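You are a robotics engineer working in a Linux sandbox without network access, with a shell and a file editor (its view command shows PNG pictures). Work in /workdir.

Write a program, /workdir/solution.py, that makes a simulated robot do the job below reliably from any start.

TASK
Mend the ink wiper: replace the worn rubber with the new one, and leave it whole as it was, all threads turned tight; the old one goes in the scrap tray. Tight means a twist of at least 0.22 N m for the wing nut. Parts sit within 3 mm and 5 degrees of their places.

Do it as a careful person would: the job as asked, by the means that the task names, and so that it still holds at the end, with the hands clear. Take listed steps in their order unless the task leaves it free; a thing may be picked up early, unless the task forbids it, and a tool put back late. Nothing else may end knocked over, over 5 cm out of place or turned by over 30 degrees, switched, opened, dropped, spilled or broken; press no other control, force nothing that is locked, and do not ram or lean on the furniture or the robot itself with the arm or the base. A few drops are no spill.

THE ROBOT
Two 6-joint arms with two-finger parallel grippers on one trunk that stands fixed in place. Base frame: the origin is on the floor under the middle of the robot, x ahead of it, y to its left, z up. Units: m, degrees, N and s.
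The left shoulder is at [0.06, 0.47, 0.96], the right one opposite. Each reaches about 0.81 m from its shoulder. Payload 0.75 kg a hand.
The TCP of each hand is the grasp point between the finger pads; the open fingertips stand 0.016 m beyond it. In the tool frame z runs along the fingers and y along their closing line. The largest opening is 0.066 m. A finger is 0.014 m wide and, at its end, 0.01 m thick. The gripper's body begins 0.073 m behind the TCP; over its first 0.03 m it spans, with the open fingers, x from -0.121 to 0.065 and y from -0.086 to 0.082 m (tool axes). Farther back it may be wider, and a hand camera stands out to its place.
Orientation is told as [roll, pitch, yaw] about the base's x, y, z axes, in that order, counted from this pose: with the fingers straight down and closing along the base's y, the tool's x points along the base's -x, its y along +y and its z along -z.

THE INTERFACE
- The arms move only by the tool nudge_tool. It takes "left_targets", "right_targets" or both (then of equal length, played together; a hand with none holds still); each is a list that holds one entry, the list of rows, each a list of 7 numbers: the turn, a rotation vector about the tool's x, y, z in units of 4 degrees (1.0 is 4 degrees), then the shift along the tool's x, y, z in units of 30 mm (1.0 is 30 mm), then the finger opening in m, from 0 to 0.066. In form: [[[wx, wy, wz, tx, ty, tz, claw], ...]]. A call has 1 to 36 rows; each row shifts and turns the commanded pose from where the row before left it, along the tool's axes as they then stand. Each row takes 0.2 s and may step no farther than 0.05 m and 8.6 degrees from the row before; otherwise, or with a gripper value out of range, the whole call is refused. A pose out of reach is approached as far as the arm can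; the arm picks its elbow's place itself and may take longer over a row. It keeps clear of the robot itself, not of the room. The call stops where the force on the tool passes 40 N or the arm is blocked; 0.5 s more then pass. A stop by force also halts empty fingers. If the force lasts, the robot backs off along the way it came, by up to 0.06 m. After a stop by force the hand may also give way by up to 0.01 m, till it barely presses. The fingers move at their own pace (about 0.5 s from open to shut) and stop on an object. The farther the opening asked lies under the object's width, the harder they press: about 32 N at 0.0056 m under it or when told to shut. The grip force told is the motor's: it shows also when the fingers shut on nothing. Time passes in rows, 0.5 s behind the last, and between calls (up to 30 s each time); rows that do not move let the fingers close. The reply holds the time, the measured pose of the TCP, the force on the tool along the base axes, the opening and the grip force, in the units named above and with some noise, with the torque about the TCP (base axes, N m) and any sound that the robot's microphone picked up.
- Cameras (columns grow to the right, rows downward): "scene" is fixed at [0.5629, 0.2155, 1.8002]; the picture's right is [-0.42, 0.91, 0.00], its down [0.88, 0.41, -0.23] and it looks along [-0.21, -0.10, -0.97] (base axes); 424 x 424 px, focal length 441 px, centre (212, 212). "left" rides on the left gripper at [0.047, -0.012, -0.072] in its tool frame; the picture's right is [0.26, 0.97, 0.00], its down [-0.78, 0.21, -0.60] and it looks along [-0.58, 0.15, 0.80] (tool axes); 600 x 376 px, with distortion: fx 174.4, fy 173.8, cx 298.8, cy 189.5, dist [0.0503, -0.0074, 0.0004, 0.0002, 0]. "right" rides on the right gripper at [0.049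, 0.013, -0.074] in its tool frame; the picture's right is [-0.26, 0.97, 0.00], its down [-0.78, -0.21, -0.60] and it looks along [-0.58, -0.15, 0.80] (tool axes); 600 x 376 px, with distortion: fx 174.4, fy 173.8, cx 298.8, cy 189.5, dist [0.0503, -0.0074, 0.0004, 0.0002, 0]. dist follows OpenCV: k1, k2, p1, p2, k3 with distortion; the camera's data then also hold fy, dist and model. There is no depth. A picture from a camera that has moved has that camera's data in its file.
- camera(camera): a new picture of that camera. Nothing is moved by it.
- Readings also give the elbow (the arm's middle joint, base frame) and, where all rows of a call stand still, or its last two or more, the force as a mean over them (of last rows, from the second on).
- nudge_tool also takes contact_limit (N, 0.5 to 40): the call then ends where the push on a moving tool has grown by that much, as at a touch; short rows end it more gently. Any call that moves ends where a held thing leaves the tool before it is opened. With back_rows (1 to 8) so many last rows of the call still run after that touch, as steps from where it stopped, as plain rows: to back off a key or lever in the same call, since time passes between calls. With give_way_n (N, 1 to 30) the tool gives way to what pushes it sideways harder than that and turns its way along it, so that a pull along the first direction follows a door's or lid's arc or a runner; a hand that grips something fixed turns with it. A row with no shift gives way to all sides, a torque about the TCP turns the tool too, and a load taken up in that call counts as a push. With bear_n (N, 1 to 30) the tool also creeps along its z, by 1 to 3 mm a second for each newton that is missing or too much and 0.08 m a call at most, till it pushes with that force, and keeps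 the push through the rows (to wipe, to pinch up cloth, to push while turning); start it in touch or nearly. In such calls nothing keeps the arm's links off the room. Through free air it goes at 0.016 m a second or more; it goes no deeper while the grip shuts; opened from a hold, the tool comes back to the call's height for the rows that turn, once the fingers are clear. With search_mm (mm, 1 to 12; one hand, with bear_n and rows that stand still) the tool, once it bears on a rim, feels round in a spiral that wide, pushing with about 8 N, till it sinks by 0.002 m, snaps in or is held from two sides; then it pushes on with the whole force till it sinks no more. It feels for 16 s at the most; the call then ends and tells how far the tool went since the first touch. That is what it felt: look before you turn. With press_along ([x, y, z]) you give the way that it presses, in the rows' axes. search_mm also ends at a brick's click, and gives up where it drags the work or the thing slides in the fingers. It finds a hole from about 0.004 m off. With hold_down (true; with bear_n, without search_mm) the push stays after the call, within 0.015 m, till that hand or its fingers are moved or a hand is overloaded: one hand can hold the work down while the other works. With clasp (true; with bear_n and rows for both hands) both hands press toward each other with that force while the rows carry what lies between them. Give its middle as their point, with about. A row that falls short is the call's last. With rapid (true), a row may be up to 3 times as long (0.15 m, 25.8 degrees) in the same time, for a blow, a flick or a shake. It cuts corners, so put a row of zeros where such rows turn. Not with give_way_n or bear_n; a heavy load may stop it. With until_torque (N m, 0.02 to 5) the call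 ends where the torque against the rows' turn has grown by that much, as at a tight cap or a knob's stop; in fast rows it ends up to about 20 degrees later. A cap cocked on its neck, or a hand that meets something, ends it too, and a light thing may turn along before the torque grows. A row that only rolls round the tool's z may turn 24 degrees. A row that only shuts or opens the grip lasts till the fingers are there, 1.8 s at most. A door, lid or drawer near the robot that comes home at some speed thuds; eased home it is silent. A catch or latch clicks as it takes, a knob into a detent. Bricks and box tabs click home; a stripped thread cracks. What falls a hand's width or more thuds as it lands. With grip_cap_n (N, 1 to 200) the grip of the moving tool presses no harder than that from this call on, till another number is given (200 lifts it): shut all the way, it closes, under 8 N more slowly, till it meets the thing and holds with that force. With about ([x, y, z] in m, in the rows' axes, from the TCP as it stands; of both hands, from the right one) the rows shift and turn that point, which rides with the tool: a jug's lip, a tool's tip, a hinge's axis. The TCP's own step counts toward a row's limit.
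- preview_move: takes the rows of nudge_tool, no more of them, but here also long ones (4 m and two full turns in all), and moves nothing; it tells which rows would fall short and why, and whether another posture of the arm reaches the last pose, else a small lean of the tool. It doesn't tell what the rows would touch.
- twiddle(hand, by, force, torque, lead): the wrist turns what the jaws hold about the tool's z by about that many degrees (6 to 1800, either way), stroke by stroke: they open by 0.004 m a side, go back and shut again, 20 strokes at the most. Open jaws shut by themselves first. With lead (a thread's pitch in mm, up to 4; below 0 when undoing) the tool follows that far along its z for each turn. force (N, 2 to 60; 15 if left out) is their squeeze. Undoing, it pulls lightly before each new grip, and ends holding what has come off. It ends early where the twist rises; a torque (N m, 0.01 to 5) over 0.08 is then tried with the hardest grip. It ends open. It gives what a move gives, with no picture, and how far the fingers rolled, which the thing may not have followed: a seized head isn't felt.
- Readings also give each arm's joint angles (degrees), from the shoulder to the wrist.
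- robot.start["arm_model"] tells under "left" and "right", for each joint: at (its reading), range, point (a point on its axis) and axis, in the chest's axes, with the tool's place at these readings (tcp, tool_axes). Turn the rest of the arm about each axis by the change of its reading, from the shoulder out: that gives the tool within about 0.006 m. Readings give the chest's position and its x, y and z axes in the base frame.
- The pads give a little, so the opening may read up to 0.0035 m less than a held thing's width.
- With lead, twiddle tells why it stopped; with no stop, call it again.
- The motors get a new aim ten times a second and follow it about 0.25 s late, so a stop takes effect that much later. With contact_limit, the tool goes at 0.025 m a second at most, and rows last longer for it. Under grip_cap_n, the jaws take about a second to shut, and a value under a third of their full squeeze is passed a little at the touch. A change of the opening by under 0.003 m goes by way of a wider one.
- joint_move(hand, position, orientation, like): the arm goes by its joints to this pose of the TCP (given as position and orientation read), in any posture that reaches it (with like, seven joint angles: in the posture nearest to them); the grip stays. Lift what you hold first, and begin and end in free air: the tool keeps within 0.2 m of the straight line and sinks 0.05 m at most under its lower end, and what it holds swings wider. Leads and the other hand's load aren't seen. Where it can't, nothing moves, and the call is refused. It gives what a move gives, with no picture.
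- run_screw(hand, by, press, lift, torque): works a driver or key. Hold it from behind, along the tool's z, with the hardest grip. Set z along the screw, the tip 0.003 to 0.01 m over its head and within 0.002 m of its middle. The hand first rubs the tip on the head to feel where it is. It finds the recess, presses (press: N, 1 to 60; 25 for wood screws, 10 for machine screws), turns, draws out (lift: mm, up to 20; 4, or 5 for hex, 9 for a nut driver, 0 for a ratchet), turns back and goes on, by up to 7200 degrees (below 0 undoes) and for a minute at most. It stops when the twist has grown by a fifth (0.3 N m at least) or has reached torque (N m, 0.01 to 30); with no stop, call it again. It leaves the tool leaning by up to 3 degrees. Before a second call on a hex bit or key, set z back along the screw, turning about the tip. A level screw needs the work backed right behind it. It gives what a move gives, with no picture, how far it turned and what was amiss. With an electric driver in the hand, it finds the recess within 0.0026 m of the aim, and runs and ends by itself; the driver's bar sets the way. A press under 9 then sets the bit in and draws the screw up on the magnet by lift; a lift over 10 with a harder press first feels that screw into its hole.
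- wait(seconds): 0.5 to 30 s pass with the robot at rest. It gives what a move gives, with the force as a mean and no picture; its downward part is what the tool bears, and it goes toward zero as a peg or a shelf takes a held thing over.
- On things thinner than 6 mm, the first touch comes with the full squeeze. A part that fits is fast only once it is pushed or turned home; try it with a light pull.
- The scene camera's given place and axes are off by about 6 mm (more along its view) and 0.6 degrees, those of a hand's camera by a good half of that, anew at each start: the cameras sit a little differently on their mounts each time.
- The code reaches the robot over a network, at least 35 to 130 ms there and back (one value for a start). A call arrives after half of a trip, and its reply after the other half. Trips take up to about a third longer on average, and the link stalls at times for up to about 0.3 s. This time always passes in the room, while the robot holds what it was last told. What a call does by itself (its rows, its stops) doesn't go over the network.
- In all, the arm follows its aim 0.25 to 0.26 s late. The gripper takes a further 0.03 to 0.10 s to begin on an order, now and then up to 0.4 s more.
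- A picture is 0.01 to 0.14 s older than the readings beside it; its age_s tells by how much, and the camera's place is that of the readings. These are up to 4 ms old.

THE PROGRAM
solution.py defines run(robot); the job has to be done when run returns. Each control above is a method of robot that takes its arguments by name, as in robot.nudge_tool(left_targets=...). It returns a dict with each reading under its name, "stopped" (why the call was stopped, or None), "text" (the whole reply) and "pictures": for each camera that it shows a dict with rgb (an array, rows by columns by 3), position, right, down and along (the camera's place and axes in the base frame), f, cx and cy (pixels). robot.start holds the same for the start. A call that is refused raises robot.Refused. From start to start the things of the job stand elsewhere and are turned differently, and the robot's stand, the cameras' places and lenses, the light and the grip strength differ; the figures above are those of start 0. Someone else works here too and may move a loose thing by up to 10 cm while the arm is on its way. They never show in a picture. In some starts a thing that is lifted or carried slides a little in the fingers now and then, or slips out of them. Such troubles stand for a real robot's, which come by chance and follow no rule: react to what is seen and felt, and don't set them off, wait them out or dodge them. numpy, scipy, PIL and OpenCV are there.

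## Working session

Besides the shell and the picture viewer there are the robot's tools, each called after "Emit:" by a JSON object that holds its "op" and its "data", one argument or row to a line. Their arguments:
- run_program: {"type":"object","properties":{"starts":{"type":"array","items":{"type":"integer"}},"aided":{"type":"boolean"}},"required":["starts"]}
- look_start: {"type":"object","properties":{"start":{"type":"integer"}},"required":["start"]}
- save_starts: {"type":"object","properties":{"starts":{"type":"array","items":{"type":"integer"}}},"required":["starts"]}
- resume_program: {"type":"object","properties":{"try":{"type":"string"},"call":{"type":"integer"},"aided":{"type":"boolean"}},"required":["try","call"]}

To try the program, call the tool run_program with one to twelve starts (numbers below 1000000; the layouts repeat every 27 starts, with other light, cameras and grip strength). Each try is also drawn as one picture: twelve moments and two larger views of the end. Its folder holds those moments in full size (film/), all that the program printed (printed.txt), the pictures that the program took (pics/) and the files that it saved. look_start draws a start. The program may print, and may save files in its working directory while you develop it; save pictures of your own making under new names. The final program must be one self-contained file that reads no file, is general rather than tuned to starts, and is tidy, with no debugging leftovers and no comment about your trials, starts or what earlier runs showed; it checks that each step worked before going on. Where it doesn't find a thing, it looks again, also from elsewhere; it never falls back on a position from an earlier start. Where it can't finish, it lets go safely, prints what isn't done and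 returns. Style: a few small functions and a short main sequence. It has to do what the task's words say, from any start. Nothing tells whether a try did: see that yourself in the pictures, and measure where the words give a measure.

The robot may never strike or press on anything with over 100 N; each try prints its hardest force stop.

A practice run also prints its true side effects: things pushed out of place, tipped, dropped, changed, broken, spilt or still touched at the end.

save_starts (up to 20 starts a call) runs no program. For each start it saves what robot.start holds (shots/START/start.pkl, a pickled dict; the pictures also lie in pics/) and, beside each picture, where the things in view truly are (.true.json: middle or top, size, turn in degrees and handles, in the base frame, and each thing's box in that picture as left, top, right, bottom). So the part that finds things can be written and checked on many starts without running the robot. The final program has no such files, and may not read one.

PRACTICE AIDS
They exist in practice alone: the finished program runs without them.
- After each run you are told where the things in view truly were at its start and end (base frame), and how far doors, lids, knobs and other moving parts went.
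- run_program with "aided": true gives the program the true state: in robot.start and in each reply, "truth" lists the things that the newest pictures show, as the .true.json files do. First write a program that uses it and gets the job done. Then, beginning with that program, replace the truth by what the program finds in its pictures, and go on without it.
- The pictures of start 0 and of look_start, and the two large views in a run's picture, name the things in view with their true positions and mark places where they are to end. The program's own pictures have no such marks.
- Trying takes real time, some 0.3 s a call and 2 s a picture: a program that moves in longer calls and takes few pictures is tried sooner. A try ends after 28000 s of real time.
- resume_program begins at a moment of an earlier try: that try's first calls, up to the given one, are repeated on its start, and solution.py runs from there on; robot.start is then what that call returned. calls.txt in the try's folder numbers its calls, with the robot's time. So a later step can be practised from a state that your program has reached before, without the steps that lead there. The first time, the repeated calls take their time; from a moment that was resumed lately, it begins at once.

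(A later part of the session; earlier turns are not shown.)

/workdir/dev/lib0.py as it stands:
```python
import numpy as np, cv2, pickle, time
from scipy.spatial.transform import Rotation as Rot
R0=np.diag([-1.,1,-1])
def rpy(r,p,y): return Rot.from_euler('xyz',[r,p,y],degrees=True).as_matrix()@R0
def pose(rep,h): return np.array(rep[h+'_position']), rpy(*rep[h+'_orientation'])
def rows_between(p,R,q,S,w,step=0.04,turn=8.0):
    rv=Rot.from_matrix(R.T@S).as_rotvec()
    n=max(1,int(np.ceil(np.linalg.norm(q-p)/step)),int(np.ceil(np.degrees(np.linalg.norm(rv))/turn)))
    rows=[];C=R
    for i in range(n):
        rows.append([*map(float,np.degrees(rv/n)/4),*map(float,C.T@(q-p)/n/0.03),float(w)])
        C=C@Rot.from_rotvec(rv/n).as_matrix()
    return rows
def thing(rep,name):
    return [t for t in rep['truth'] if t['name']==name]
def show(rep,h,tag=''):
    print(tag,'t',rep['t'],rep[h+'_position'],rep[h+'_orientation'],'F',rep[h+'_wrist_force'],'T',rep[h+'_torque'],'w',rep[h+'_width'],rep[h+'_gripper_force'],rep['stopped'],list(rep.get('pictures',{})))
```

View /workdir/dev/a.png

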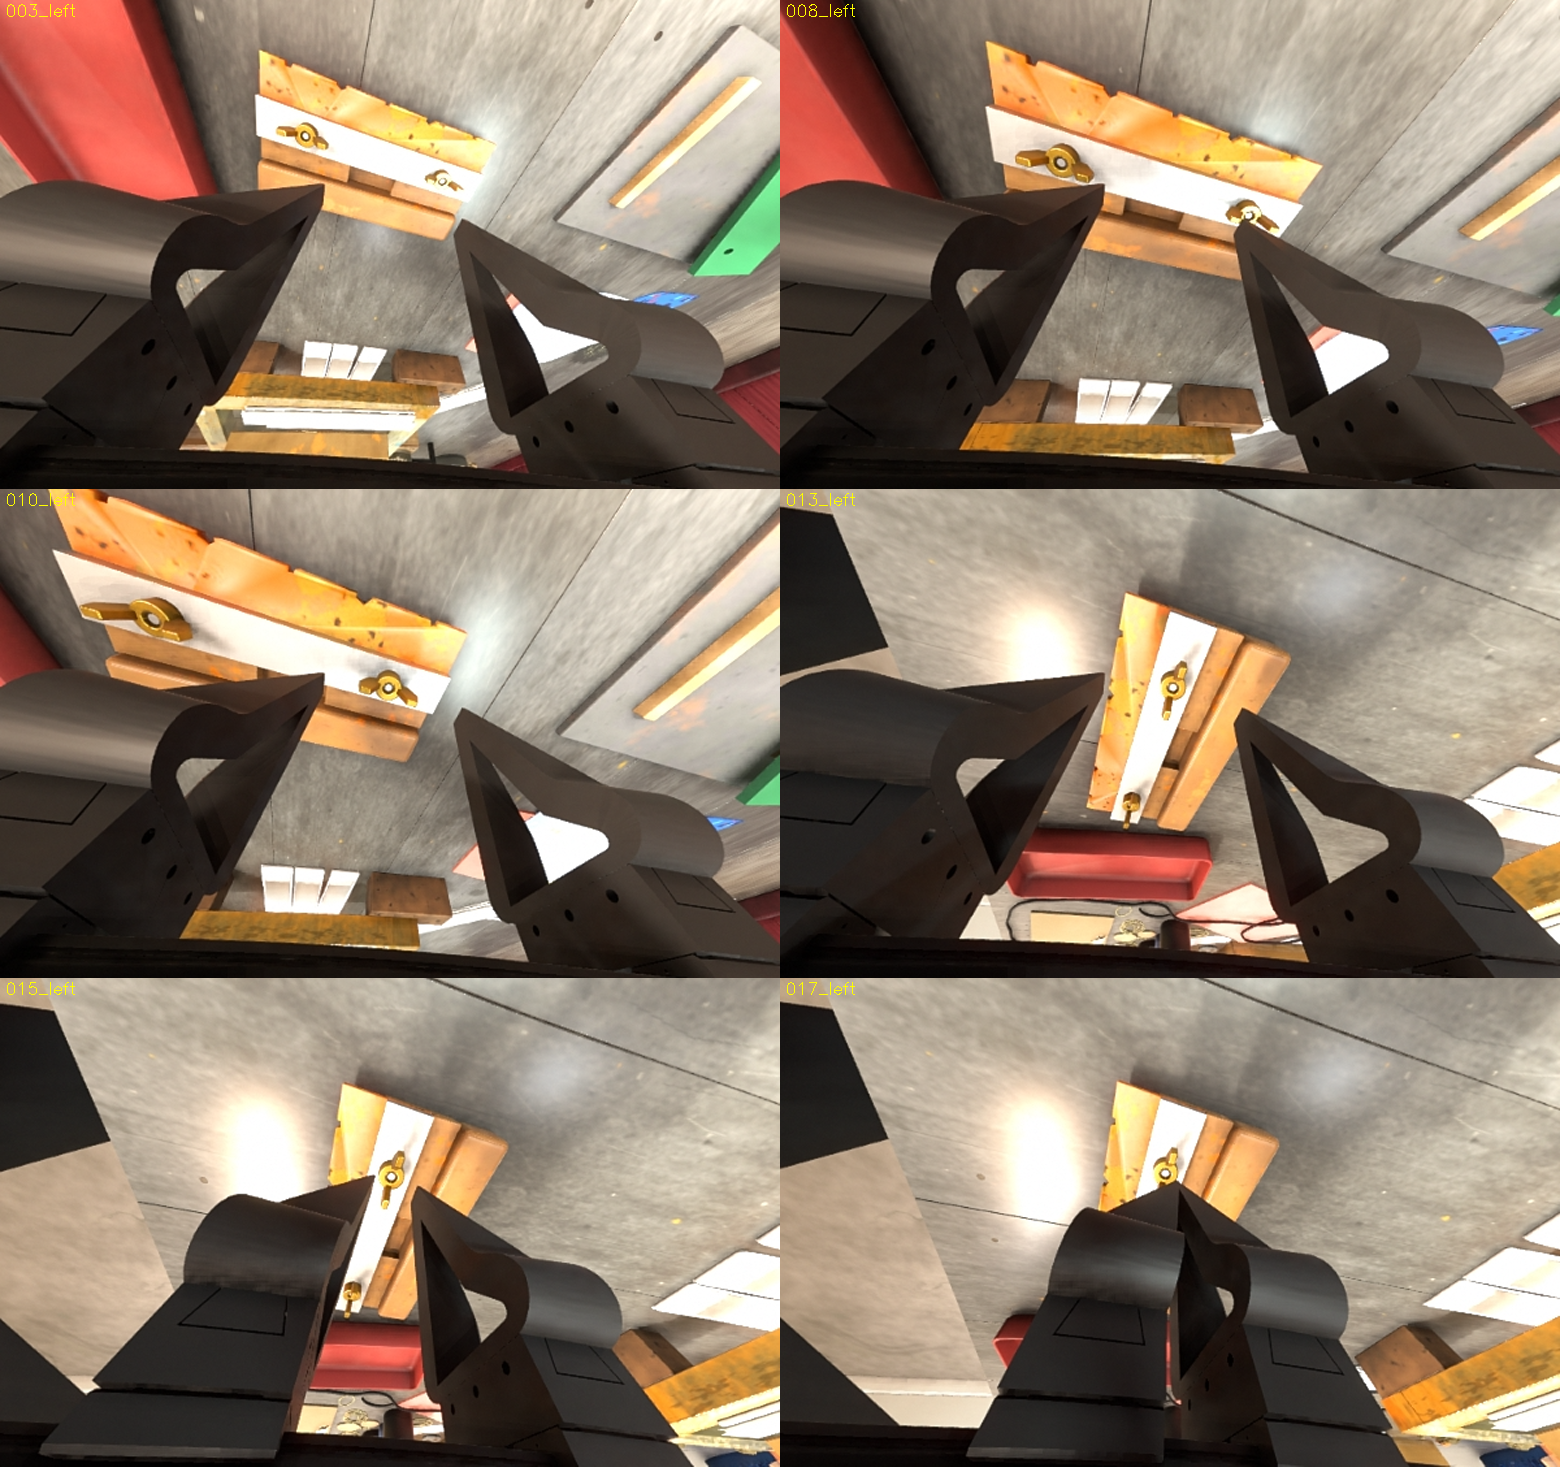

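View /workdir/dev/b.png

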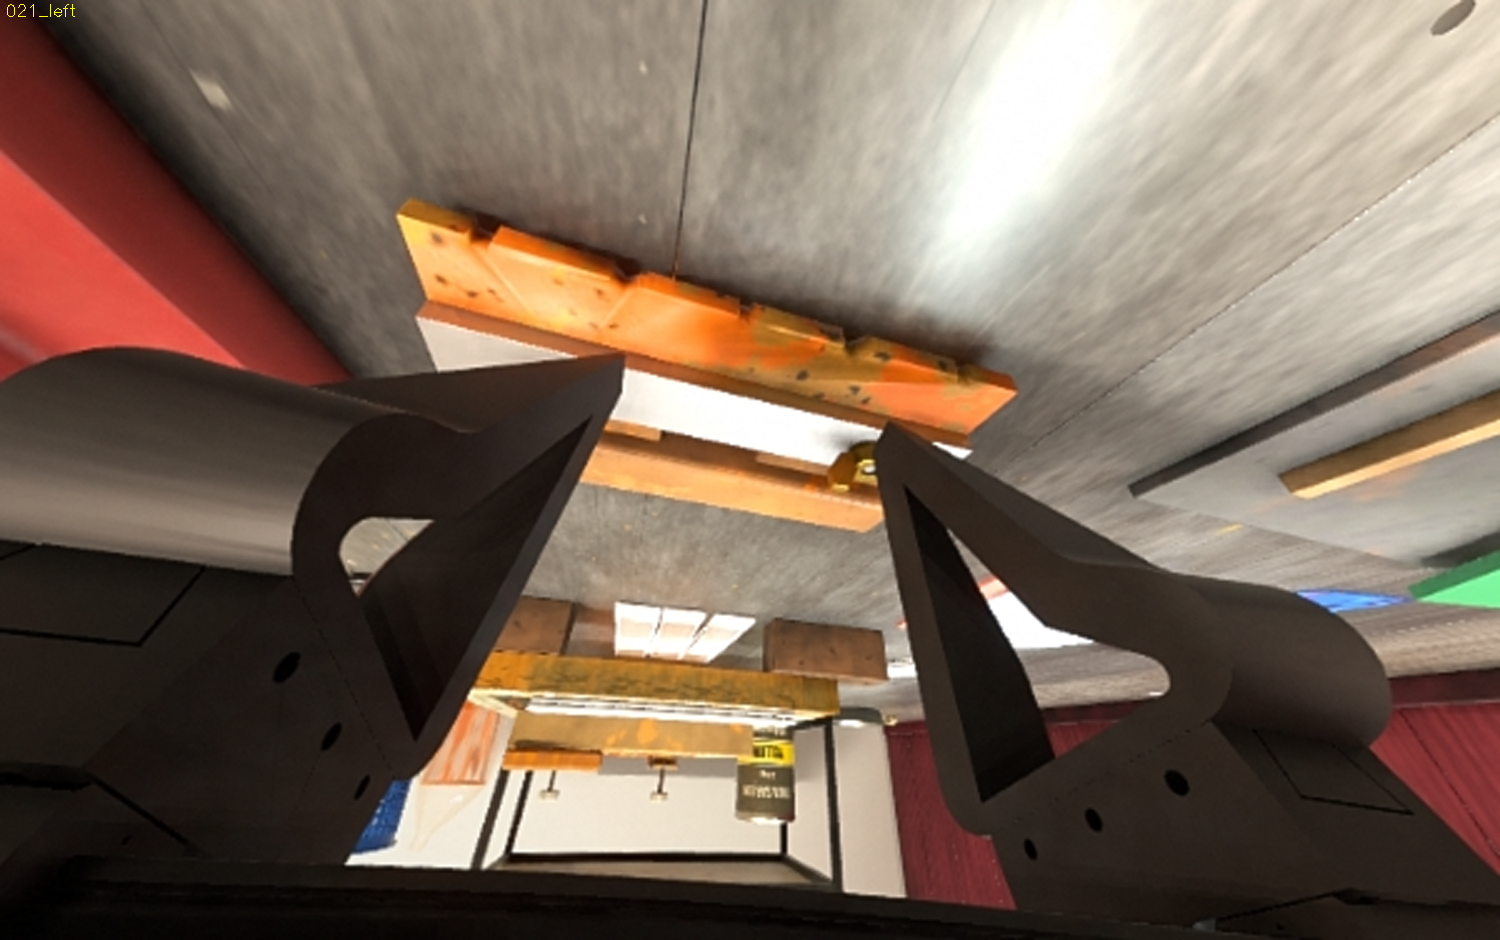

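```bash
cd /workdir; cat > dev/e2.py <<'EOF'
def run(robot):
    rep=robot.start
    c=np.array(thing(rep,'clamp bar')[0]['centre'])
    h='left'
    log=[]
    def out(tag):
        p,R=pose(rep,h)
        print(f"{tag:22s} t{rep['t']:5.1f}",np.round((p-base)*1000,1),rep[h+'_orientation'],np.round(rep[h+'_wrist_force']),rep[h+'_joint angles'])
    def go(q,S,w=0.066):
        nonlocal rep
        p,R=pose(rep,h)
        rep=robot.nudge_tool(**{h+'_targets':[rows_between(p,R,np.array(q),S,w)]})
    def step(d,n=1,z=0,**k):
        nonlocal rep
        t=R0.T@np.array(d)/1000/0.03/n
        rep=robot.nudge_tool(**{h+'_targets':[[[0,0,0,*map(float,t),0.066]]*n+[[0,0,0,0,0,0,0.066]]*z]},**k)
        out(f'{d} n{n} z{z}')
    base=c+[0,0,0.12]
    go(base,rpy(0,0,0)); out('go')
    for i in range(2):
        rep=robot.wait(seconds=1); out('wait')
    for i in range(3): step([0,0,0])
    for i in range(5): step([1,0,0])
    for i in range(6): step([-1,0,0])
    for i in range(4): step([0,1,0])
    for i in range(4): step([0,-1,0])
    for i in range(4): step([0,0,1])
    for i in range(6): step([0,0,-1])
    for i in range(2): step([0,0,0],z=4)
    for i in range(2): step([0,0,-10],n=1)
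    for i in range(2): step([0,0,10],n=1)
    for i in range(2): step([0,0,-10],n=5)
    for i in range(2): step([0,0,10],n=5,z=3)
EOF
cat dev/lib0.py dev/e2.py > solution.py
```

```text
(no output)
```

Emit:
{"op": "run_program", "data": {
  "starts": [0],
  "aided": true
}}

```text
start 0: the program ran to its end; ended at 45 s after 45 calls; force stops 0; side effects: none; picture: runs/004_start0/film.png
truly, at the start (base frame, m): wiper handle middle [0.492, 0.048, 0.767], turned -92.0 degrees; new rubber middle [0.415, 0.43, 0.771], turned -156.0 degrees; clamp bar middle [0.469, 0.049, 0.772], turned -92.0 degrees; wing nut middle [0.471, 0.104, 0.785], turned -92.0 degrees; wing nut middle [0.467, -0.006, 0.785], turned -92.0 degrees; worn rubber middle [0.458, 0.05, 0.764], turned -92.0 degrees; tray top [0.466, -0.15, 0.754], turned -83.0 degrees; scrap tray middle [0.466, -0.15, 0.765], turned -83.0 degrees; spares board middle [0.417, 0.368, 0.759], turned -93.0 degrees
truly, at the end (base frame, m): wiper handle middle [0.492, 0.048, 0.767], turned -92.0 degrees; new rubber middle [0.415, 0.43, 0.771], turned -156.0 degrees; clamp bar middle [0.469, 0.049, 0.772], turned -92.0 degrees; wing nut middle [0.471, 0.104, 0.785], turned -92.0 degrees; wing nut middle [0.467, -0.006, 0.785], turned -92.0 degrees; worn rubber middle [0.458, 0.05, 0.764], turned -92.0 degrees; tray top [0.466, -0.15, 0.754], turned -83.0 degrees; scrap tray middle [0.466, -0.15, 0.765], turned -83.0 degrees; spares board middle [0.417, 0.368, 0.759], turned -93.0 degrees; plastic sleeve middle [0.848, 0.076, 0.84]; plastic sleeve middle [0.849, 0.076, 0.84]; sleeve block middle [0.849, 0.076, 0.832], turned -88.0 degrees; sleeve block middle [0.85, 0.075, 0.837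], turned -88.0 degrees; foam offcut middle [0.685, 0.344, 0.752]; rubber band middle [0.508, -0.331, 0.751], turned -90.0 degrees; cord offcut middle [0.561, -0.332, 0.752]
     t 23.0 [1.2 0.6 1.8] [0.0, 0.1, -0.3] [-5.  5. -0.] [45.7, 60.1, 0.0, 23.1, 0.1, 96.9, 45.4]
[0, 0, 1] n1 z0        t 23.8 [1.1 0.5 2.6] [0.0, 0.1, -0.3] [-8.  9. -1.] [45.7, 60.2, 0.0, 22.8, 0.1, 97.1, 45.4]
[0, 0, 1] n1 z0        t 24.6 [1.  0.6 3.6] [0.0, 0.1, -0.3] [-7.  7.  0.] [45.7, 60.5, 0.0, 22.0, 0.1, 97.7, 45.4]
[0, 0, 1] n1 z0        t 25.4 [1.1 0.5 4.1] [0.0, 0.1, -0.3] [-8.  9. -1.] [45.7, 60.6, 0.0, 21.7, 0.1, 97.8, 45.4]
[0, 0, 1] n1 z0        t 26.2 [1.3 0.  5.6] [0.0, 0.2, -0.3] [-7.  8. -1.] [45.7, 61.4, 0.0, 19.8, 0.1, 98.9, 45.4]
[0, 0, -1] n1 z0       t 27.0 [ 1.3 -0.1  5.8] [0.0, 0.1, -0.3] [-5.  5.  1.] [45.7, 61.5, 0.0, 19.6, 0.1, 99.0, 45.4]
[0, 0, -1] n1 z0       t 27.8 [ 1.6 -0.5  5.5] [0.0, 0.1, -0.3] [ 2. -1.  3.] [45.7, 61.6, 0.0, 19.5, 0.1, 99.0, 45.4]
[0, 0, -1] n1 z0       t 28.6 [  0.    1.7 -12.6] [1.1, 1.2, -0.3] [ 8. -8. -0.] [45.7, 62.1, 0.0, 21.9, 0.1, 97.7, 45.4]
[0, 0, -1] n1 z0       t 29.4 [  0.1   1.5 -12.4] [1.0, 1.1, -0.3] [ 8. -8. -1.] [45.7, 62.1, 0.0, 21.9, 0.1, 97.6, 45.4]
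[0, 0, -1] n1 z0       t 30.2 [  0.2   1.3 -12.3] [1.0, 1.1, -0.3] [ 8. -7. -0.] [45.7, 62.1, 0.0, 21.9, 0.1, 97.5, 45.4]
[0, 0, -1] n1 z0       t 31.0 [  0.2   1.3 -12.2] [1.0, 1.1, -0.3] [ 4. -5. -1.] [45.7, 62.0, 0.0, 22.0, 0.1, 97.5, 45.4]
[0, 0, 0] n1 z4        t 32.6 [  0.    1.2 -11.8] [0.9, 1.0, -0.3] [ 4. -4.  0.] [45.7, 62.0, 0.0, 22.0, 0.1, 97.5, 45.4]
[0, 0, 0] n1 z4        t 34.2 [  0.    1.1 -11.6] [0.9, 1.0, -0.3] [ 4. -4. -1.] [45.7, 61.9, 0.0, 22.0, 0.1, 97.4, 45.4]
[0, 0, -10] n1 z0      t 35.0 [ -0.4   1.4 -27. ] [1.2, 1.3, 0.0] [ 11. -10.  -1.] [45.7, 61.6, 0.0, 25.7, 0.1, 94.5, 45.7]
[0, 0, -10] n1 z0      t 35.8 [ -0.8   1.6 -34.4] [1.1, 1.2, 0.2] [ 5. -4. -1.] [45.7, 60.8, 0.0, 28.6, 0.1, 92.2, 45.9]
[0, 0, 10] n1 z0       t 36.5 [ -0.4   0.6 -22.7] [0.8, 0.9, 0.2] [-3.  4. -3.] [45.8, 60.5, 0.0, 26.9, 0.1, 93.7, 45.9]
[0, 0, 10] n1 z0       t 37.3 [ 0.3  0.  -2.9] [0.1, 0.2, 0.2] [-7.  8. -1.] [45.8, 60.1, 0.0, 24.1, 0.1, 96.1, 45.9]
[0, 0, -10] n5 z0      t 38.9 [ -0.2   0.4 -18.2] [0.6, 0.7, 0.2] [ 7. -8.  1.] [45.8, 60.5, 0.0, 26.1, 0.1, 94.4, 45.9]
[0, 0, -10] n5 z0      t 40.5 [ -1.5   1.9 -37.3] [1.2, 1.3, 0.2] [ 13. -12.  -2.] [45.8, 60.9, 0.0, 29.1, 0.1, 91.9, 45.9]
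[0, 0, 10] n5 z3       t 42.7 [ -0.2   0.3 -20.2] [0.6, 0.7, 0.2] [-4.  5. -3.] [45.8, 60.4, 0.0, 26.6, 0.1, 93.9, 45.9]
[0, 0, 10] n5 z3       t 44.9 [ 0.1  0.1 -3.3] [0.2, 0.2, 0.2] [-7.  8. -2.] [45.8, 60.0, 0.0, 24.2, 0.1, 96.1, 45.9]
```

```bash
cd /workdir; cat $(ls -d runs/* | tail -1)/printed.txt
```

```text
go                     t  2.0 [ 2.1 -1.3  4.5] [-0.1, -0.1, -0.2] [-5.  6. -1.] [45.7, 61.9, 0.0, 19.0, 0.0, 99.0, 45.5]
wait                   t  3.6 [ 2.2 -1.1  3.2] [0.1, 0.1, -0.2] [-6.  6. -0.] [45.7, 62.5, 0.0, 18.0, 0.1, 99.6, 45.5]
wait                   t  5.2 [ 2.2 -1.1  3.2] [0.0, 0.1, -0.2] [-4.  5. -0.] [45.7, 62.6, 0.0, 17.9, 0.1, 99.6, 45.5]
[0, 0, 0] n1 z0        t  6.0 [ 2.3 -1.1  3.2] [0.0, 0.1, -0.2] [-5.  5. -1.] [45.7, 62.6, 0.0, 17.9, 0.1, 99.6, 45.5]
[0, 0, 0] n1 z0        t  6.8 [ 2.3 -1.1  3.2] [0.0, 0.1, -0.2] [-5.  5.  1.] [45.7, 62.6, 0.0, 17.9, 0.1, 99.6, 45.5]
[0, 0, 0] n1 z0        t  7.6 [ 2.3 -1.1  3.2] [0.0, 0.1, -0.2] [-4.  4.  1.] [45.7, 62.6, 0.0, 17.9, 0.1, 99.6, 45.5]
[1, 0, 0] n1 z0        t  8.4 [ 2.5 -1.2  3.4] [0.0, 0.1, -0.3] [-5.  5.  0.] [45.7, 63.1, 0.0, 16.9, 0.1, 100.1, 45.4]
[1, 0, 0] n1 z0        t  9.2 [ 2.7 -1.5  2.7] [0.0, 0.1, -0.3] [-5.  4.  0.] [45.7, 63.4, 0.0, 16.4, 0.1, 100.3, 45.4]
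[1, 0, 0] n1 z0        t 10.0 [ 2.6 -1.5  2.5] [0.0, 0.1, -0.3] [-4.  6.  1.] [45.7, 63.4, 0.0, 16.4, 0.1, 100.3, 45.4]
[1, 0, 0] n1 z0        t 10.8 [ 3.6 -1.5  2. ] [0.0, 0.0, -0.3] [-4.  3.  0.] [45.6, 64.1, 0.0, 15.0, 0.1, 100.9, 45.3]
[1, 0, 0] n1 z0        t 11.6 [ 3.7 -1.5  2. ] [0.0, 0.0, -0.3] [-3.  4.  1.] [45.6, 64.2, 0.0, 15.0, 0.1, 100.9, 45.3]
[-1, 0, 0] n1 z0       t 12.4 [ 3.7 -1.5  2. ] [0.0, 0.0, -0.3] [-3.  3.  0.] [45.6, 64.2, 0.0, 15.0, 0.1, 100.9, 45.3]
[-1, 0, 0] n1 z0       t 13.2 [ 3.8 -1.5  1.9] [0.0, 0.0, -0.3] [-2.  1.  1.] [45.6, 64.4, 0.0, 14.5, 0.1, 101.1, 45.3]
[-1, 0, 0] n1 z0       t 14.2 [ 2.8 -0.5 -2.9] [0.4, 0.5, -0.3] [ 3. -3.  0.] [45.6, 63.9, 0.0, 16.5, 0.1, 100.3, 45.3]
[-1, 0, 0] n1 z0       t 14.9 [  1.2   1.1 -15.1] [1.2, 1.3, -0.3] [ 9. -9. -1.] [45.6, 63.7, 0.0, 19.2, 0.1, 98.9, 45.3]
[-1, 0, 0] n1 z0       t 15.7 [  0.7   1.8 -14.6] [1.1, 1.2, -0.3] [ 4. -5. -2.] [45.6, 62.2, 0.0, 22.0, 0.1, 97.4, 45.3]
[-1, 0, 0] n1 z0       t 16.5 [  0.2   1.9 -15.9] [1.2, 1.3, -0.3] [10. -9. -1.] [45.7, 62.3, 0.0, 22.1, 0.1, 97.4, 45.4]
[0, 1, 0] n1 z0        t 17.3 [ -0.7   2.2 -15. ] [1.2, 1.2, -0.3] [ 11. -11.  -1.] [45.7, 61.4, 0.0, 23.8, 0.1, 96.6, 45.4]
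[0, 1, 0] n1 z0        t 18.2 [ -0.8   2.3 -15.1] [1.2, 1.3, -0.3] [ 11. -10.  -1.] [45.7, 61.3, 0.0, 23.9, 0.1, 96.5, 45.4]
[0, 1, 0] n1 z0        t 19.0 [ -2.1   3.9 -14.5] [1.2, 1.2, -0.3] [ 12. -12.  -1.] [45.7, 59.8, 0.0, 26.8, 0.1, 95.1, 45.3]
[0, 1, 0] n1 z0        t 19.8 [ -2.4   4.2 -15. ] [1.2, 1.3, -0.3] [ 11. -13.  -0.] [45.7, 59.6, 0.0, 27.3, 0.1, 94.9, 45.3]
[0, -1, 0] n1 z0       t 20.6 [ -2.4   4.3 -14.9] [1.2, 1.3, -0.3] [ 0. -1. -3.] [45.7, 59.5, 0.0, 27.5, 0.1, 94.8, 45.3]
[0, -1, 0] n1 z0       t 21.3 [-0.6  2.7 -6. ] [0.5, 0.6, -0.3] [-6.  5. -2.] [45.7, 59.3, 0.0, 26.1, 0.1, 95.4, 45.3]
[0, -1, 0] n1 z0       t 22.1 [-0.3  2.3 -5.1] [0.4, 0.5, -0.3] [-6.  7. -2.] [45.7, 59.3, 0.0, 26.0, 0.1, 95.4, 45.4]
[0, -1, 0] n1 z0       t 23.0 [1.2 0.6 1.8] [0.0, 0.1, -0.3] [-5.  5. -0.] [45.7, 60.1, 0.0, 23.1, 0.1, 96.9, 45.4]
[0, 0, 1] n1 z0        t 23.8 [1.1 0.5 2.6] [0.0, 0.1, -0.3] [-8.  9. -1.] [45.7, 60.2, 0.0, 22.8, 0.1, 97.1, 45.4]
[0, 0, 1] n1 z0        t 24.6 [1.  0.6 3.6] [0.0, 0.1, -0.3] [-7.  7.  0.] [45.7, 60.5, 0.0, 22.0, 0.1, 97.7, 45.4]
[0, 0, 1] n1 z0        t 25.4 [1.1 0.5 4.1] [0.0, 0.1, -0.3] [-8.  9. -1.] [45.7, 60.6, 0.0, 21.7, 0.1, 97.8, 45.4]
[0, 0, 1] n1 z0        t 26.2 [1.3 0.  5.6] [0.0, 0.2, -0.3] [-7.  8. -1.] [45.7, 61.4, 0.0, 19.8, 0.1, 98.9, 45.4]
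[0, 0, -1] n1 z0       t 27.0 [ 1.3 -0.1  5.8] [0.0, 0.1, -0.3] [-5.  5.  1.] [45.7, 61.5, 0.0, 19.6, 0.1, 99.0, 45.4]
[0, 0, -1] n1 z0       t 27.8 [ 1.6 -0.5  5.5] [0.0, 0.1, -0.3] [ 2. -1.  3.] [45.7, 61.6, 0.0, 19.5, 0.1, 99.0, 45.4]
[0, 0, -1] n1 z0       t 28.6 [  0.    1.7 -12.6] [1.1, 1.2, -0.3] [ 8. -8. -0.] [45.7, 62.1, 0.0, 21.9, 0.1, 97.7, 45.4]
[0, 0, -1] n1 z0       t 29.4 [  0.1   1.5 -12.4] [1.0, 1.1, -0.3] [ 8. -8. -1.] [45.7, 62.1, 0.0, 21.9, 0.1, 97.6, 45.4]
[0, 0, -1] n1 z0       t 30.2 [  0.2   1.3 -12.3] [1.0, 1.1, -0.3] [ 8. -7. -0.] [45.7, 62.1, 0.0, 21.9, 0.1, 97.5, 45.4]
[0, 0, -1] n1 z0       t 31.0 [  0.2   1.3 -12.2] [1.0, 1.1, -0.3] [ 4. -5. -1.] [45.7, 62.0, 0.0, 22.0, 0.1, 97.5, 45.4]
[0, 0, 0] n1 z4        t 32.6 [  0.    1.2 -11.8] [0.9, 1.0, -0.3] [ 4. -4.  0.] [45.7, 62.0, 0.0, 22.0, 0.1, 97.5, 45.4]
[0, 0, 0] n1 z4        t 34.2 [  0.    1.1 -11.6] [0.9, 1.0, -0.3] [ 4. -4. -1.] [45.7, 61.9, 0.0, 22.0, 0.1, 97.4, 45.4]
[0, 0, -10] n1 z0      t 35.0 [ -0.4   1.4 -27. ] [1.2, 1.3, 0.0] [ 11. -10.  -1.] [45.7, 61.6, 0.0, 25.7, 0.1, 94.5, 45.7]
[0, 0, -10] n1 z0      t 35.8 [ -0.8   1.6 -34.4] [1.1, 1.2, 0.2] [ 5. -4. -1.] [45.7, 60.8, 0.0, 28.6, 0.1, 92.2, 45.9]
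[0, 0, 10] n1 z0       t 36.5 [ -0.4   0.6 -22.7] [0.8, 0.9, 0.2] [-3.  4. -3.] [45.8, 60.5, 0.0, 26.9, 0.1, 93.7, 45.9]
[0, 0, 10] n1 z0       t 37.3 [ 0.3  0.  -2.9] [0.1, 0.2, 0.2] [-7.  8. -1.] [45.8, 60.1, 0.0, 24.1, 0.1, 96.1, 45.9]
[0, 0, -10] n5 z0      t 38.9 [ -0.2   0.4 -18.2] [0.6, 0.7, 0.2] [ 7. -8.  1.] [45.8, 60.5, 0.0, 26.1, 0.1, 94.4, 45.9]
[0, 0, -10] n5 z0      t 40.5 [ -1.5   1.9 -37.3] [1.2, 1.3, 0.2] [ 13. -12.  -2.] [45.8, 60.9, 0.0, 29.1, 0.1, 91.9, 45.9]
[0, 0, 10] n5 z3       t 42.7 [ -0.2   0.3 -20.2] [0.6, 0.7, 0.2] [-4.  5. -3.] [45.8, 60.4, 0.0, 26.6, 0.1, 93.9, 45.9]
[0, 0, 10] n5 z3       t 44.9 [ 0.1  0.1 -3.3] [0.2, 0.2, 0.2] [-7.  8. -2.] [45.8, 60.0, 0.0, 24.2, 0.1, 96.1, 45.9]
```

```bash
cd /workdir; cat > dev/e3.py <<'EOF'
def run(robot):
    rep=robot.start
    h='left'
    log=[]
    base=np.array([0.40,0.22,0.87])
    cmd=base.copy()
    def out(tag):
        p,R=pose(rep,h)
        log.append((cmd.copy(),{k:v for k,v in rep.items() if k not in('pictures','truth')}))
        print(f"{tag:16s}",np.round((cmd-base)*1000,1),np.round((p-cmd)*1000,1),rep[h+'_orientation'],np.round(rep[h+'_wrist_force']))
    def step(d,n=1,z=0,**k):
        nonlocal rep,cmd
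        t=R0.T@np.array(d)/1000/0.03/n
        cmd=cmd+np.array(d)/1000
        rep=robot.nudge_tool(**{h+'_targets':[[[0,0,0,*map(float,t),0.066]]*n+[[0,0,0,0,0,0,0.066]]*z]},**k)
        out(f'{d} n{n}')
    rep=robot.joint_move(hand=h,position=list(base),orientation=[0,0,0]); print(rep['text']); out('jm')
    for ax in (2,0,1):
        e=np.eye(3)[ax]
        for i in range(6): step((e*2).tolist())
        for i in range(12): step((-e*2).tolist())
        for i in range(6): step((e*2).tolist())
    for d in ([0,0,-20],[0,0,20],[0,0,-20],[0,0,20],[20,0,0],[-20,0,0],[0,20,0],[0,-20,0]):
        step(d,n=1)
    for d in ([0,0,-20],[0,0,20],[0,0,-20],[0,0,20],[20,0,0],[-20,0,0],[0,20,0],[0,-20,0]):
        step(d,n=10)
    pickle.dump((robot.start['arm_model'],log),open('log.pkl','wb'))
EOF
cat dev/lib0.py dev/e3.py > solution.py; python3 -c "
import json,numpy as np
for s in range(27):
    T=json.load(open(f'shots/{s}/pics/000_scene.true.json'))['things']+json.load(open(f'shots/{s}/pics/000_left.true.json'))['things']+json.load(open(f'shots/{s}/pics/000_right.true.json'))['things']
    g=lambda n:[t for t in T if t['name']==n][0]
    b=g('clamp bar'); a=np.radians(b['yaw']); c=np.array(b['centre'][:2]); u=np.array([np.cos(a),np.sin(a)])*.055
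    L=np.array([.06,.47]);R=np.array([.06,-.47]); d=np.linalg.norm
    print(s,'L',np.round([d(c-u-L),d(c-L),d(c+u-L)],3),'R',np.round([d(c-u-R),d(c-R),d(c+u-R)],3),'new L %.3f'%d(g('new rubber')['centre'][:2]-L),'tray L %.3f R %.3f'%(d(g('scrap tray')['centre'][:2]-L),d(g('scrap tray')['centre'][:2]-R)))
"
```

```text
0 L [0.55  0.587 0.626] R [0.706 0.661 0.617] new L 0.357 tray L 0.741 R 0.517
1 L [0.54  0.592 0.645] R [0.589 0.589 0.594] new L 0.330 tray L 0.783 R 0.361
2 L [0.581 0.601 0.625] R [0.691 0.638 0.585] new L 0.558 tray L 0.776 R 0.510
3 L [0.497 0.548 0.6  ] R [0.631 0.593 0.557] new L 0.384 tray L 0.738 R 0.477
4 L [0.499 0.549 0.601] R [0.632 0.594 0.559] new L 0.469 tray L 0.756 R 0.479
5 L [0.56  0.591 0.626] R [0.815 0.773 0.732] new L 0.489 tray L 0.745 R 0.574
6 L [0.534 0.578 0.623] R [0.663 0.62  0.58 ] new L 0.449 tray L 0.781 R 0.426
7 L [0.548 0.573 0.602] R [0.742 0.692 0.642] new L 0.468 tray L 0.774 R 0.650
8 L [0.582 0.637 0.691] R [0.555 0.546 0.542] new L 0.355 tray L 0.792 R 0.341
9 L [0.597 0.597 0.601] R [0.753 0.698 0.643] new L 0.564 tray L 0.823 R 0.599
10 L [0.409 0.442 0.48 ] R [0.763 0.712 0.662] new L 0.333 tray L 0.663 R 0.580
11 L [0.56  0.577 0.599] R [0.768 0.716 0.663] new L 0.442 tray L 0.785 R 0.554
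12 L [0.591 0.644 0.698] R [0.547 0.543 0.544] new L 0.421 tray L 0.874 R 0.383
13 L [0.502 0.548 0.596] R [0.7   0.662 0.626] new L 0.489 tray L 0.767 R 0.589
14 L [0.56  0.585 0.615] R [0.64  0.587 0.534] new L 0.405 tray L 0.783 R 0.502
15 L [0.636 0.668 0.704] R [0.61  0.561 0.514] new L 0.431 tray L 0.836 R 0.416
16 L [0.513 0.567 0.622] R [0.611 0.601 0.596] new L 0.338 tray L 0.736 R 0.456
17 L [0.507 0.557 0.608] R [0.73  0.702 0.677] new L 0.389 tray L 0.738 R 0.520
18 L [0.638 0.676 0.717] R [0.543 0.495 0.449] new L 0.447 tray L 0.866 R 0.368
19 L [0.531 0.533 0.541] R [0.732 0.678 0.623] new L 0.348 tray L 0.735 R 0.445
20 L [0.484 0.524 0.566] R [0.698 0.651 0.605] new L 0.304 tray L 0.729 R 0.448
21 L [0.645 0.677 0.712] R [0.64  0.593 0.547] new L 0.440 tray L 0.866 R 0.438
22 L [0.53  0.58  0.632] R [0.664 0.632 0.603] new L 0.494 tray L 0.808 R 0.484
23 L [0.637 0.689 0.742] R [0.499 0.499 0.506] new L 0.501 tray L 0.890 R 0.419
24 L [0.527 0.566 0.608] R [0.714 0.671 0.63 ] new L 0.393 tray L 0.741 R 0.450
25 L [0.54  0.586 0.632] R [0.771 0.74  0.712] new L 0.356 tray L 0.720 R 0.532
26 L [0.71  0.731 0.756] R [0.599 0.547 0.496] new L 0.512 tray L 0.872 R 0.398
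```

Emit:
{"op": "run_program", "data": {
  "starts": [0]
}}

```text
start 0: the program ran to its end; ended at 86 s after 89 calls; force stops 0; side effects: none; picture: runs/005_start0/film.png
truly, at the start (base frame, m): wiper handle middle [0.492, 0.048, 0.767], turned -92.0 degrees; new rubber middle [0.415, 0.43, 0.771], turned -156.0 degrees; clamp bar middle [0.469, 0.049, 0.772], turned -92.0 degrees; wing nut middle [0.471, 0.104, 0.785], turned -92.0 degrees; wing nut middle [0.467, -0.006, 0.785], turned -92.0 degrees; worn rubber middle [0.458, 0.05, 0.764], turned -92.0 degrees; tray top [0.466, -0.15, 0.754], turned -83.0 degrees; scrap tray middle [0.466, -0.15, 0.765], turned -83.0 degrees; spares board middle [0.417, 0.368, 0.759], turned -93.0 degrees
truly, at the end (base frame, m): wiper handle middle [0.492, 0.048, 0.767], turned -92.0 degrees; new rubber middle [0.415, 0.43, 0.771], turned -156.0 degrees; clamp bar middle [0.469, 0.049, 0.772], turned -92.0 degrees; wing nut middle [0.471, 0.104, 0.785], turned -92.0 degrees; wing nut middle [0.467, -0.006, 0.785], turned -92.0 degrees; worn rubber middle [0.458, 0.05, 0.764], turned -92.0 degrees; tray top [0.466, -0.15, 0.754], turned -83.0 degrees; spares board middle [0.417, 0.368, 0.759], turned -93.0 degrees; foam offcut middle [0.685, 0.344, 0.752]; flowered cloth middle [0.693, 0.411, 0.753]; cloth scrap middle [0.576, 0.508, 0.751]; scrap tray middle [0.466, -0.15, 0.765], turned -83.0 degrees
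1] [-2.  1. -1.]
[-0.0, -2.0, -0.0] n1 [0. 4. 0.] [-2.7  3.8 -7.6] [0.7, 1.0, 0.1] [-3.  3.  0.]
[-0.0, -2.0, -0.0] n1 [0. 2. 0.] [-3.4  3.5 -6.6] [0.7, 0.9, 0.0] [-4.  3. -0.]
[-0.0, -2.0, -0.0] n1 [0. 0. 0.] [-2.7  3.2 -6. ] [0.6, 0.7, 0.0] [-4.  3. -1.]
[-0.0, -2.0, -0.0] n1 [ 0. -2.  0.] [-3.4  3.3 -5.9] [0.6, 0.8, 0.0] [-4.  4.  1.]
[-0.0, -2.0, -0.0] n1 [ 0. -4.  0.] [-2.8  4.  -6.1] [0.6, 0.8, 0.1] [-5.  4.  0.]
[-0.0, -2.0, -0.0] n1 [ 0. -6.  0.] [-3.2  3.4 -5.5] [0.6, 0.7, 0.1] [-5.  4.  0.]
[-0.0, -2.0, -0.0] n1 [ 0. -8.  0.] [-2.5  4.5 -4.9] [0.6, 0.7, 0.1] [-5.  4. -1.]
[-0.0, -2.0, -0.0] n1 [  0. -10.   0.] [-3.6  3.3 -5.3] [0.6, 0.7, 0.0] [-5.  4.  0.]
[-0.0, -2.0, -0.0] n1 [  0. -12.   0.] [-3.2  4.1 -5.7] [0.6, 0.7, 0.0] [-6.  4. -1.]
[0.0, 2.0, 0.0] n1 [  0. -10.   0.] [-3.2  2.2 -5.6] [0.6, 0.8, 0.0] [-4.  4. -0.]
[0.0, 2.0, 0.0] n1 [ 0. -8.  0.] [-3.1  0.2 -5.6] [0.6, 0.8, 0.0] [-1. -0.  0.]
[0.0, 2.0, 0.0] n1 [ 0. -6.  0.] [-2.7 -0.2 -6. ] [0.7, 0.9, 0.0] [ 3. -3.  1.]
[0.0, 2.0, 0.0] n1 [ 0. -4.  0.] [-2.6  0.  -6.6] [0.8, 1.0, 0.1] [ 3. -3.  0.]
[0.0, 2.0, 0.0] n1 [ 0. -2.  0.] [-3.1  0.9 -8.4] [1.0, 1.3, 0.1] [ 4. -4. -0.]
[0.0, 2.0, 0.0] n1 [0. 0. 0.] [ -4.2   1.3 -10.4] [1.1, 1.5, 0.1] [ 5. -4. -1.]
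[0, 0, -20] n1   [  0.   0. -20.] [-1.3 -0.1 -0.4] [0.4, 0.5, 0.0] [ 2. -1.  2.]
[0, 0, 20] n1    [0. 0. 0.] [ -5.7   3.4 -16.5] [1.5, 1.9, 0.1] [ 0. -1. -4.]
[0, 0, -20] n1   [  0.   0. -20.] [-1.1  0.  -0.8] [0.4, 0.5, 0.0] [ 1. -1.  3.]
[0, 0, 20] n1    [0. 0. 0.] [ -5.9   3.6 -15.9] [1.5, 1.9, 0.1] [ 0. -1. -4.]
[20, 0, 0] n1    [20.  0.  0.] [-4.1  2.8 -5.1] [0.6, 0.8, 0.2] [-5.  3. -0.]
[-20, 0, 0] n1   [0. 0. 0.] [ -2.6   3.  -12.1] [1.3, 1.7, -0.1] [ 6. -5. -1.]
[0, 20, 0] n1    [ 0. 20.  0.] [ -3.1   1.6 -11.4] [1.2, 1.7, 0.2] [ 6. -5. -1.]
[0, -20, 0] n1   [0. 0. 0.] [-3.5  3.2 -4.7] [0.6, 0.7, -0.2] [-4.  4.  0.]
[0, 0, -20] n10  [  0.   0. -20.] [-0.6  0.7 -1.8] [0.4, 0.5, 0.0] [0. 0. 3.]
[0, 0, 20] n10   [0. 0. 0.] [ -5.7   4.6 -16.1] [1.5, 1.9, 0.0] [ 0. -1. -3.]
[0, 0, -20] n10  [  0.   0. -20.] [-1.   0.9 -0.9] [0.4, 0.5, 0.0] [0. 0. 3.]
[0, 0, 20] n10   [0. 0. 0.] [ -5.8   4.7 -16.2] [1.5, 1.9, 0.0] [ 1. -1. -4.]
[20, 0, 0] n10   [20.  0.  0.] [-4.6  1.7 -5.8] [0.6, 0.8, 0.0] [-4.  3. -0.]
[-20, 0, 0] n10  [0. 0. 0.] [ -2.9   2.3 -13.3] [1.3, 1.7, 0.0] [ 6. -4. -2.]
[0, 20, 0] n10   [ 0. 20.  0.] [ -3.2   1.3 -12.2] [1.2, 1.7, 0.0] [ 6. -4. -2.]
[0, -20, 0] n10  [0. 0. 0.] [-3.2  4.1 -5.6] [0.6, 0.7, 0.0] [-4.  4. -0.]
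```

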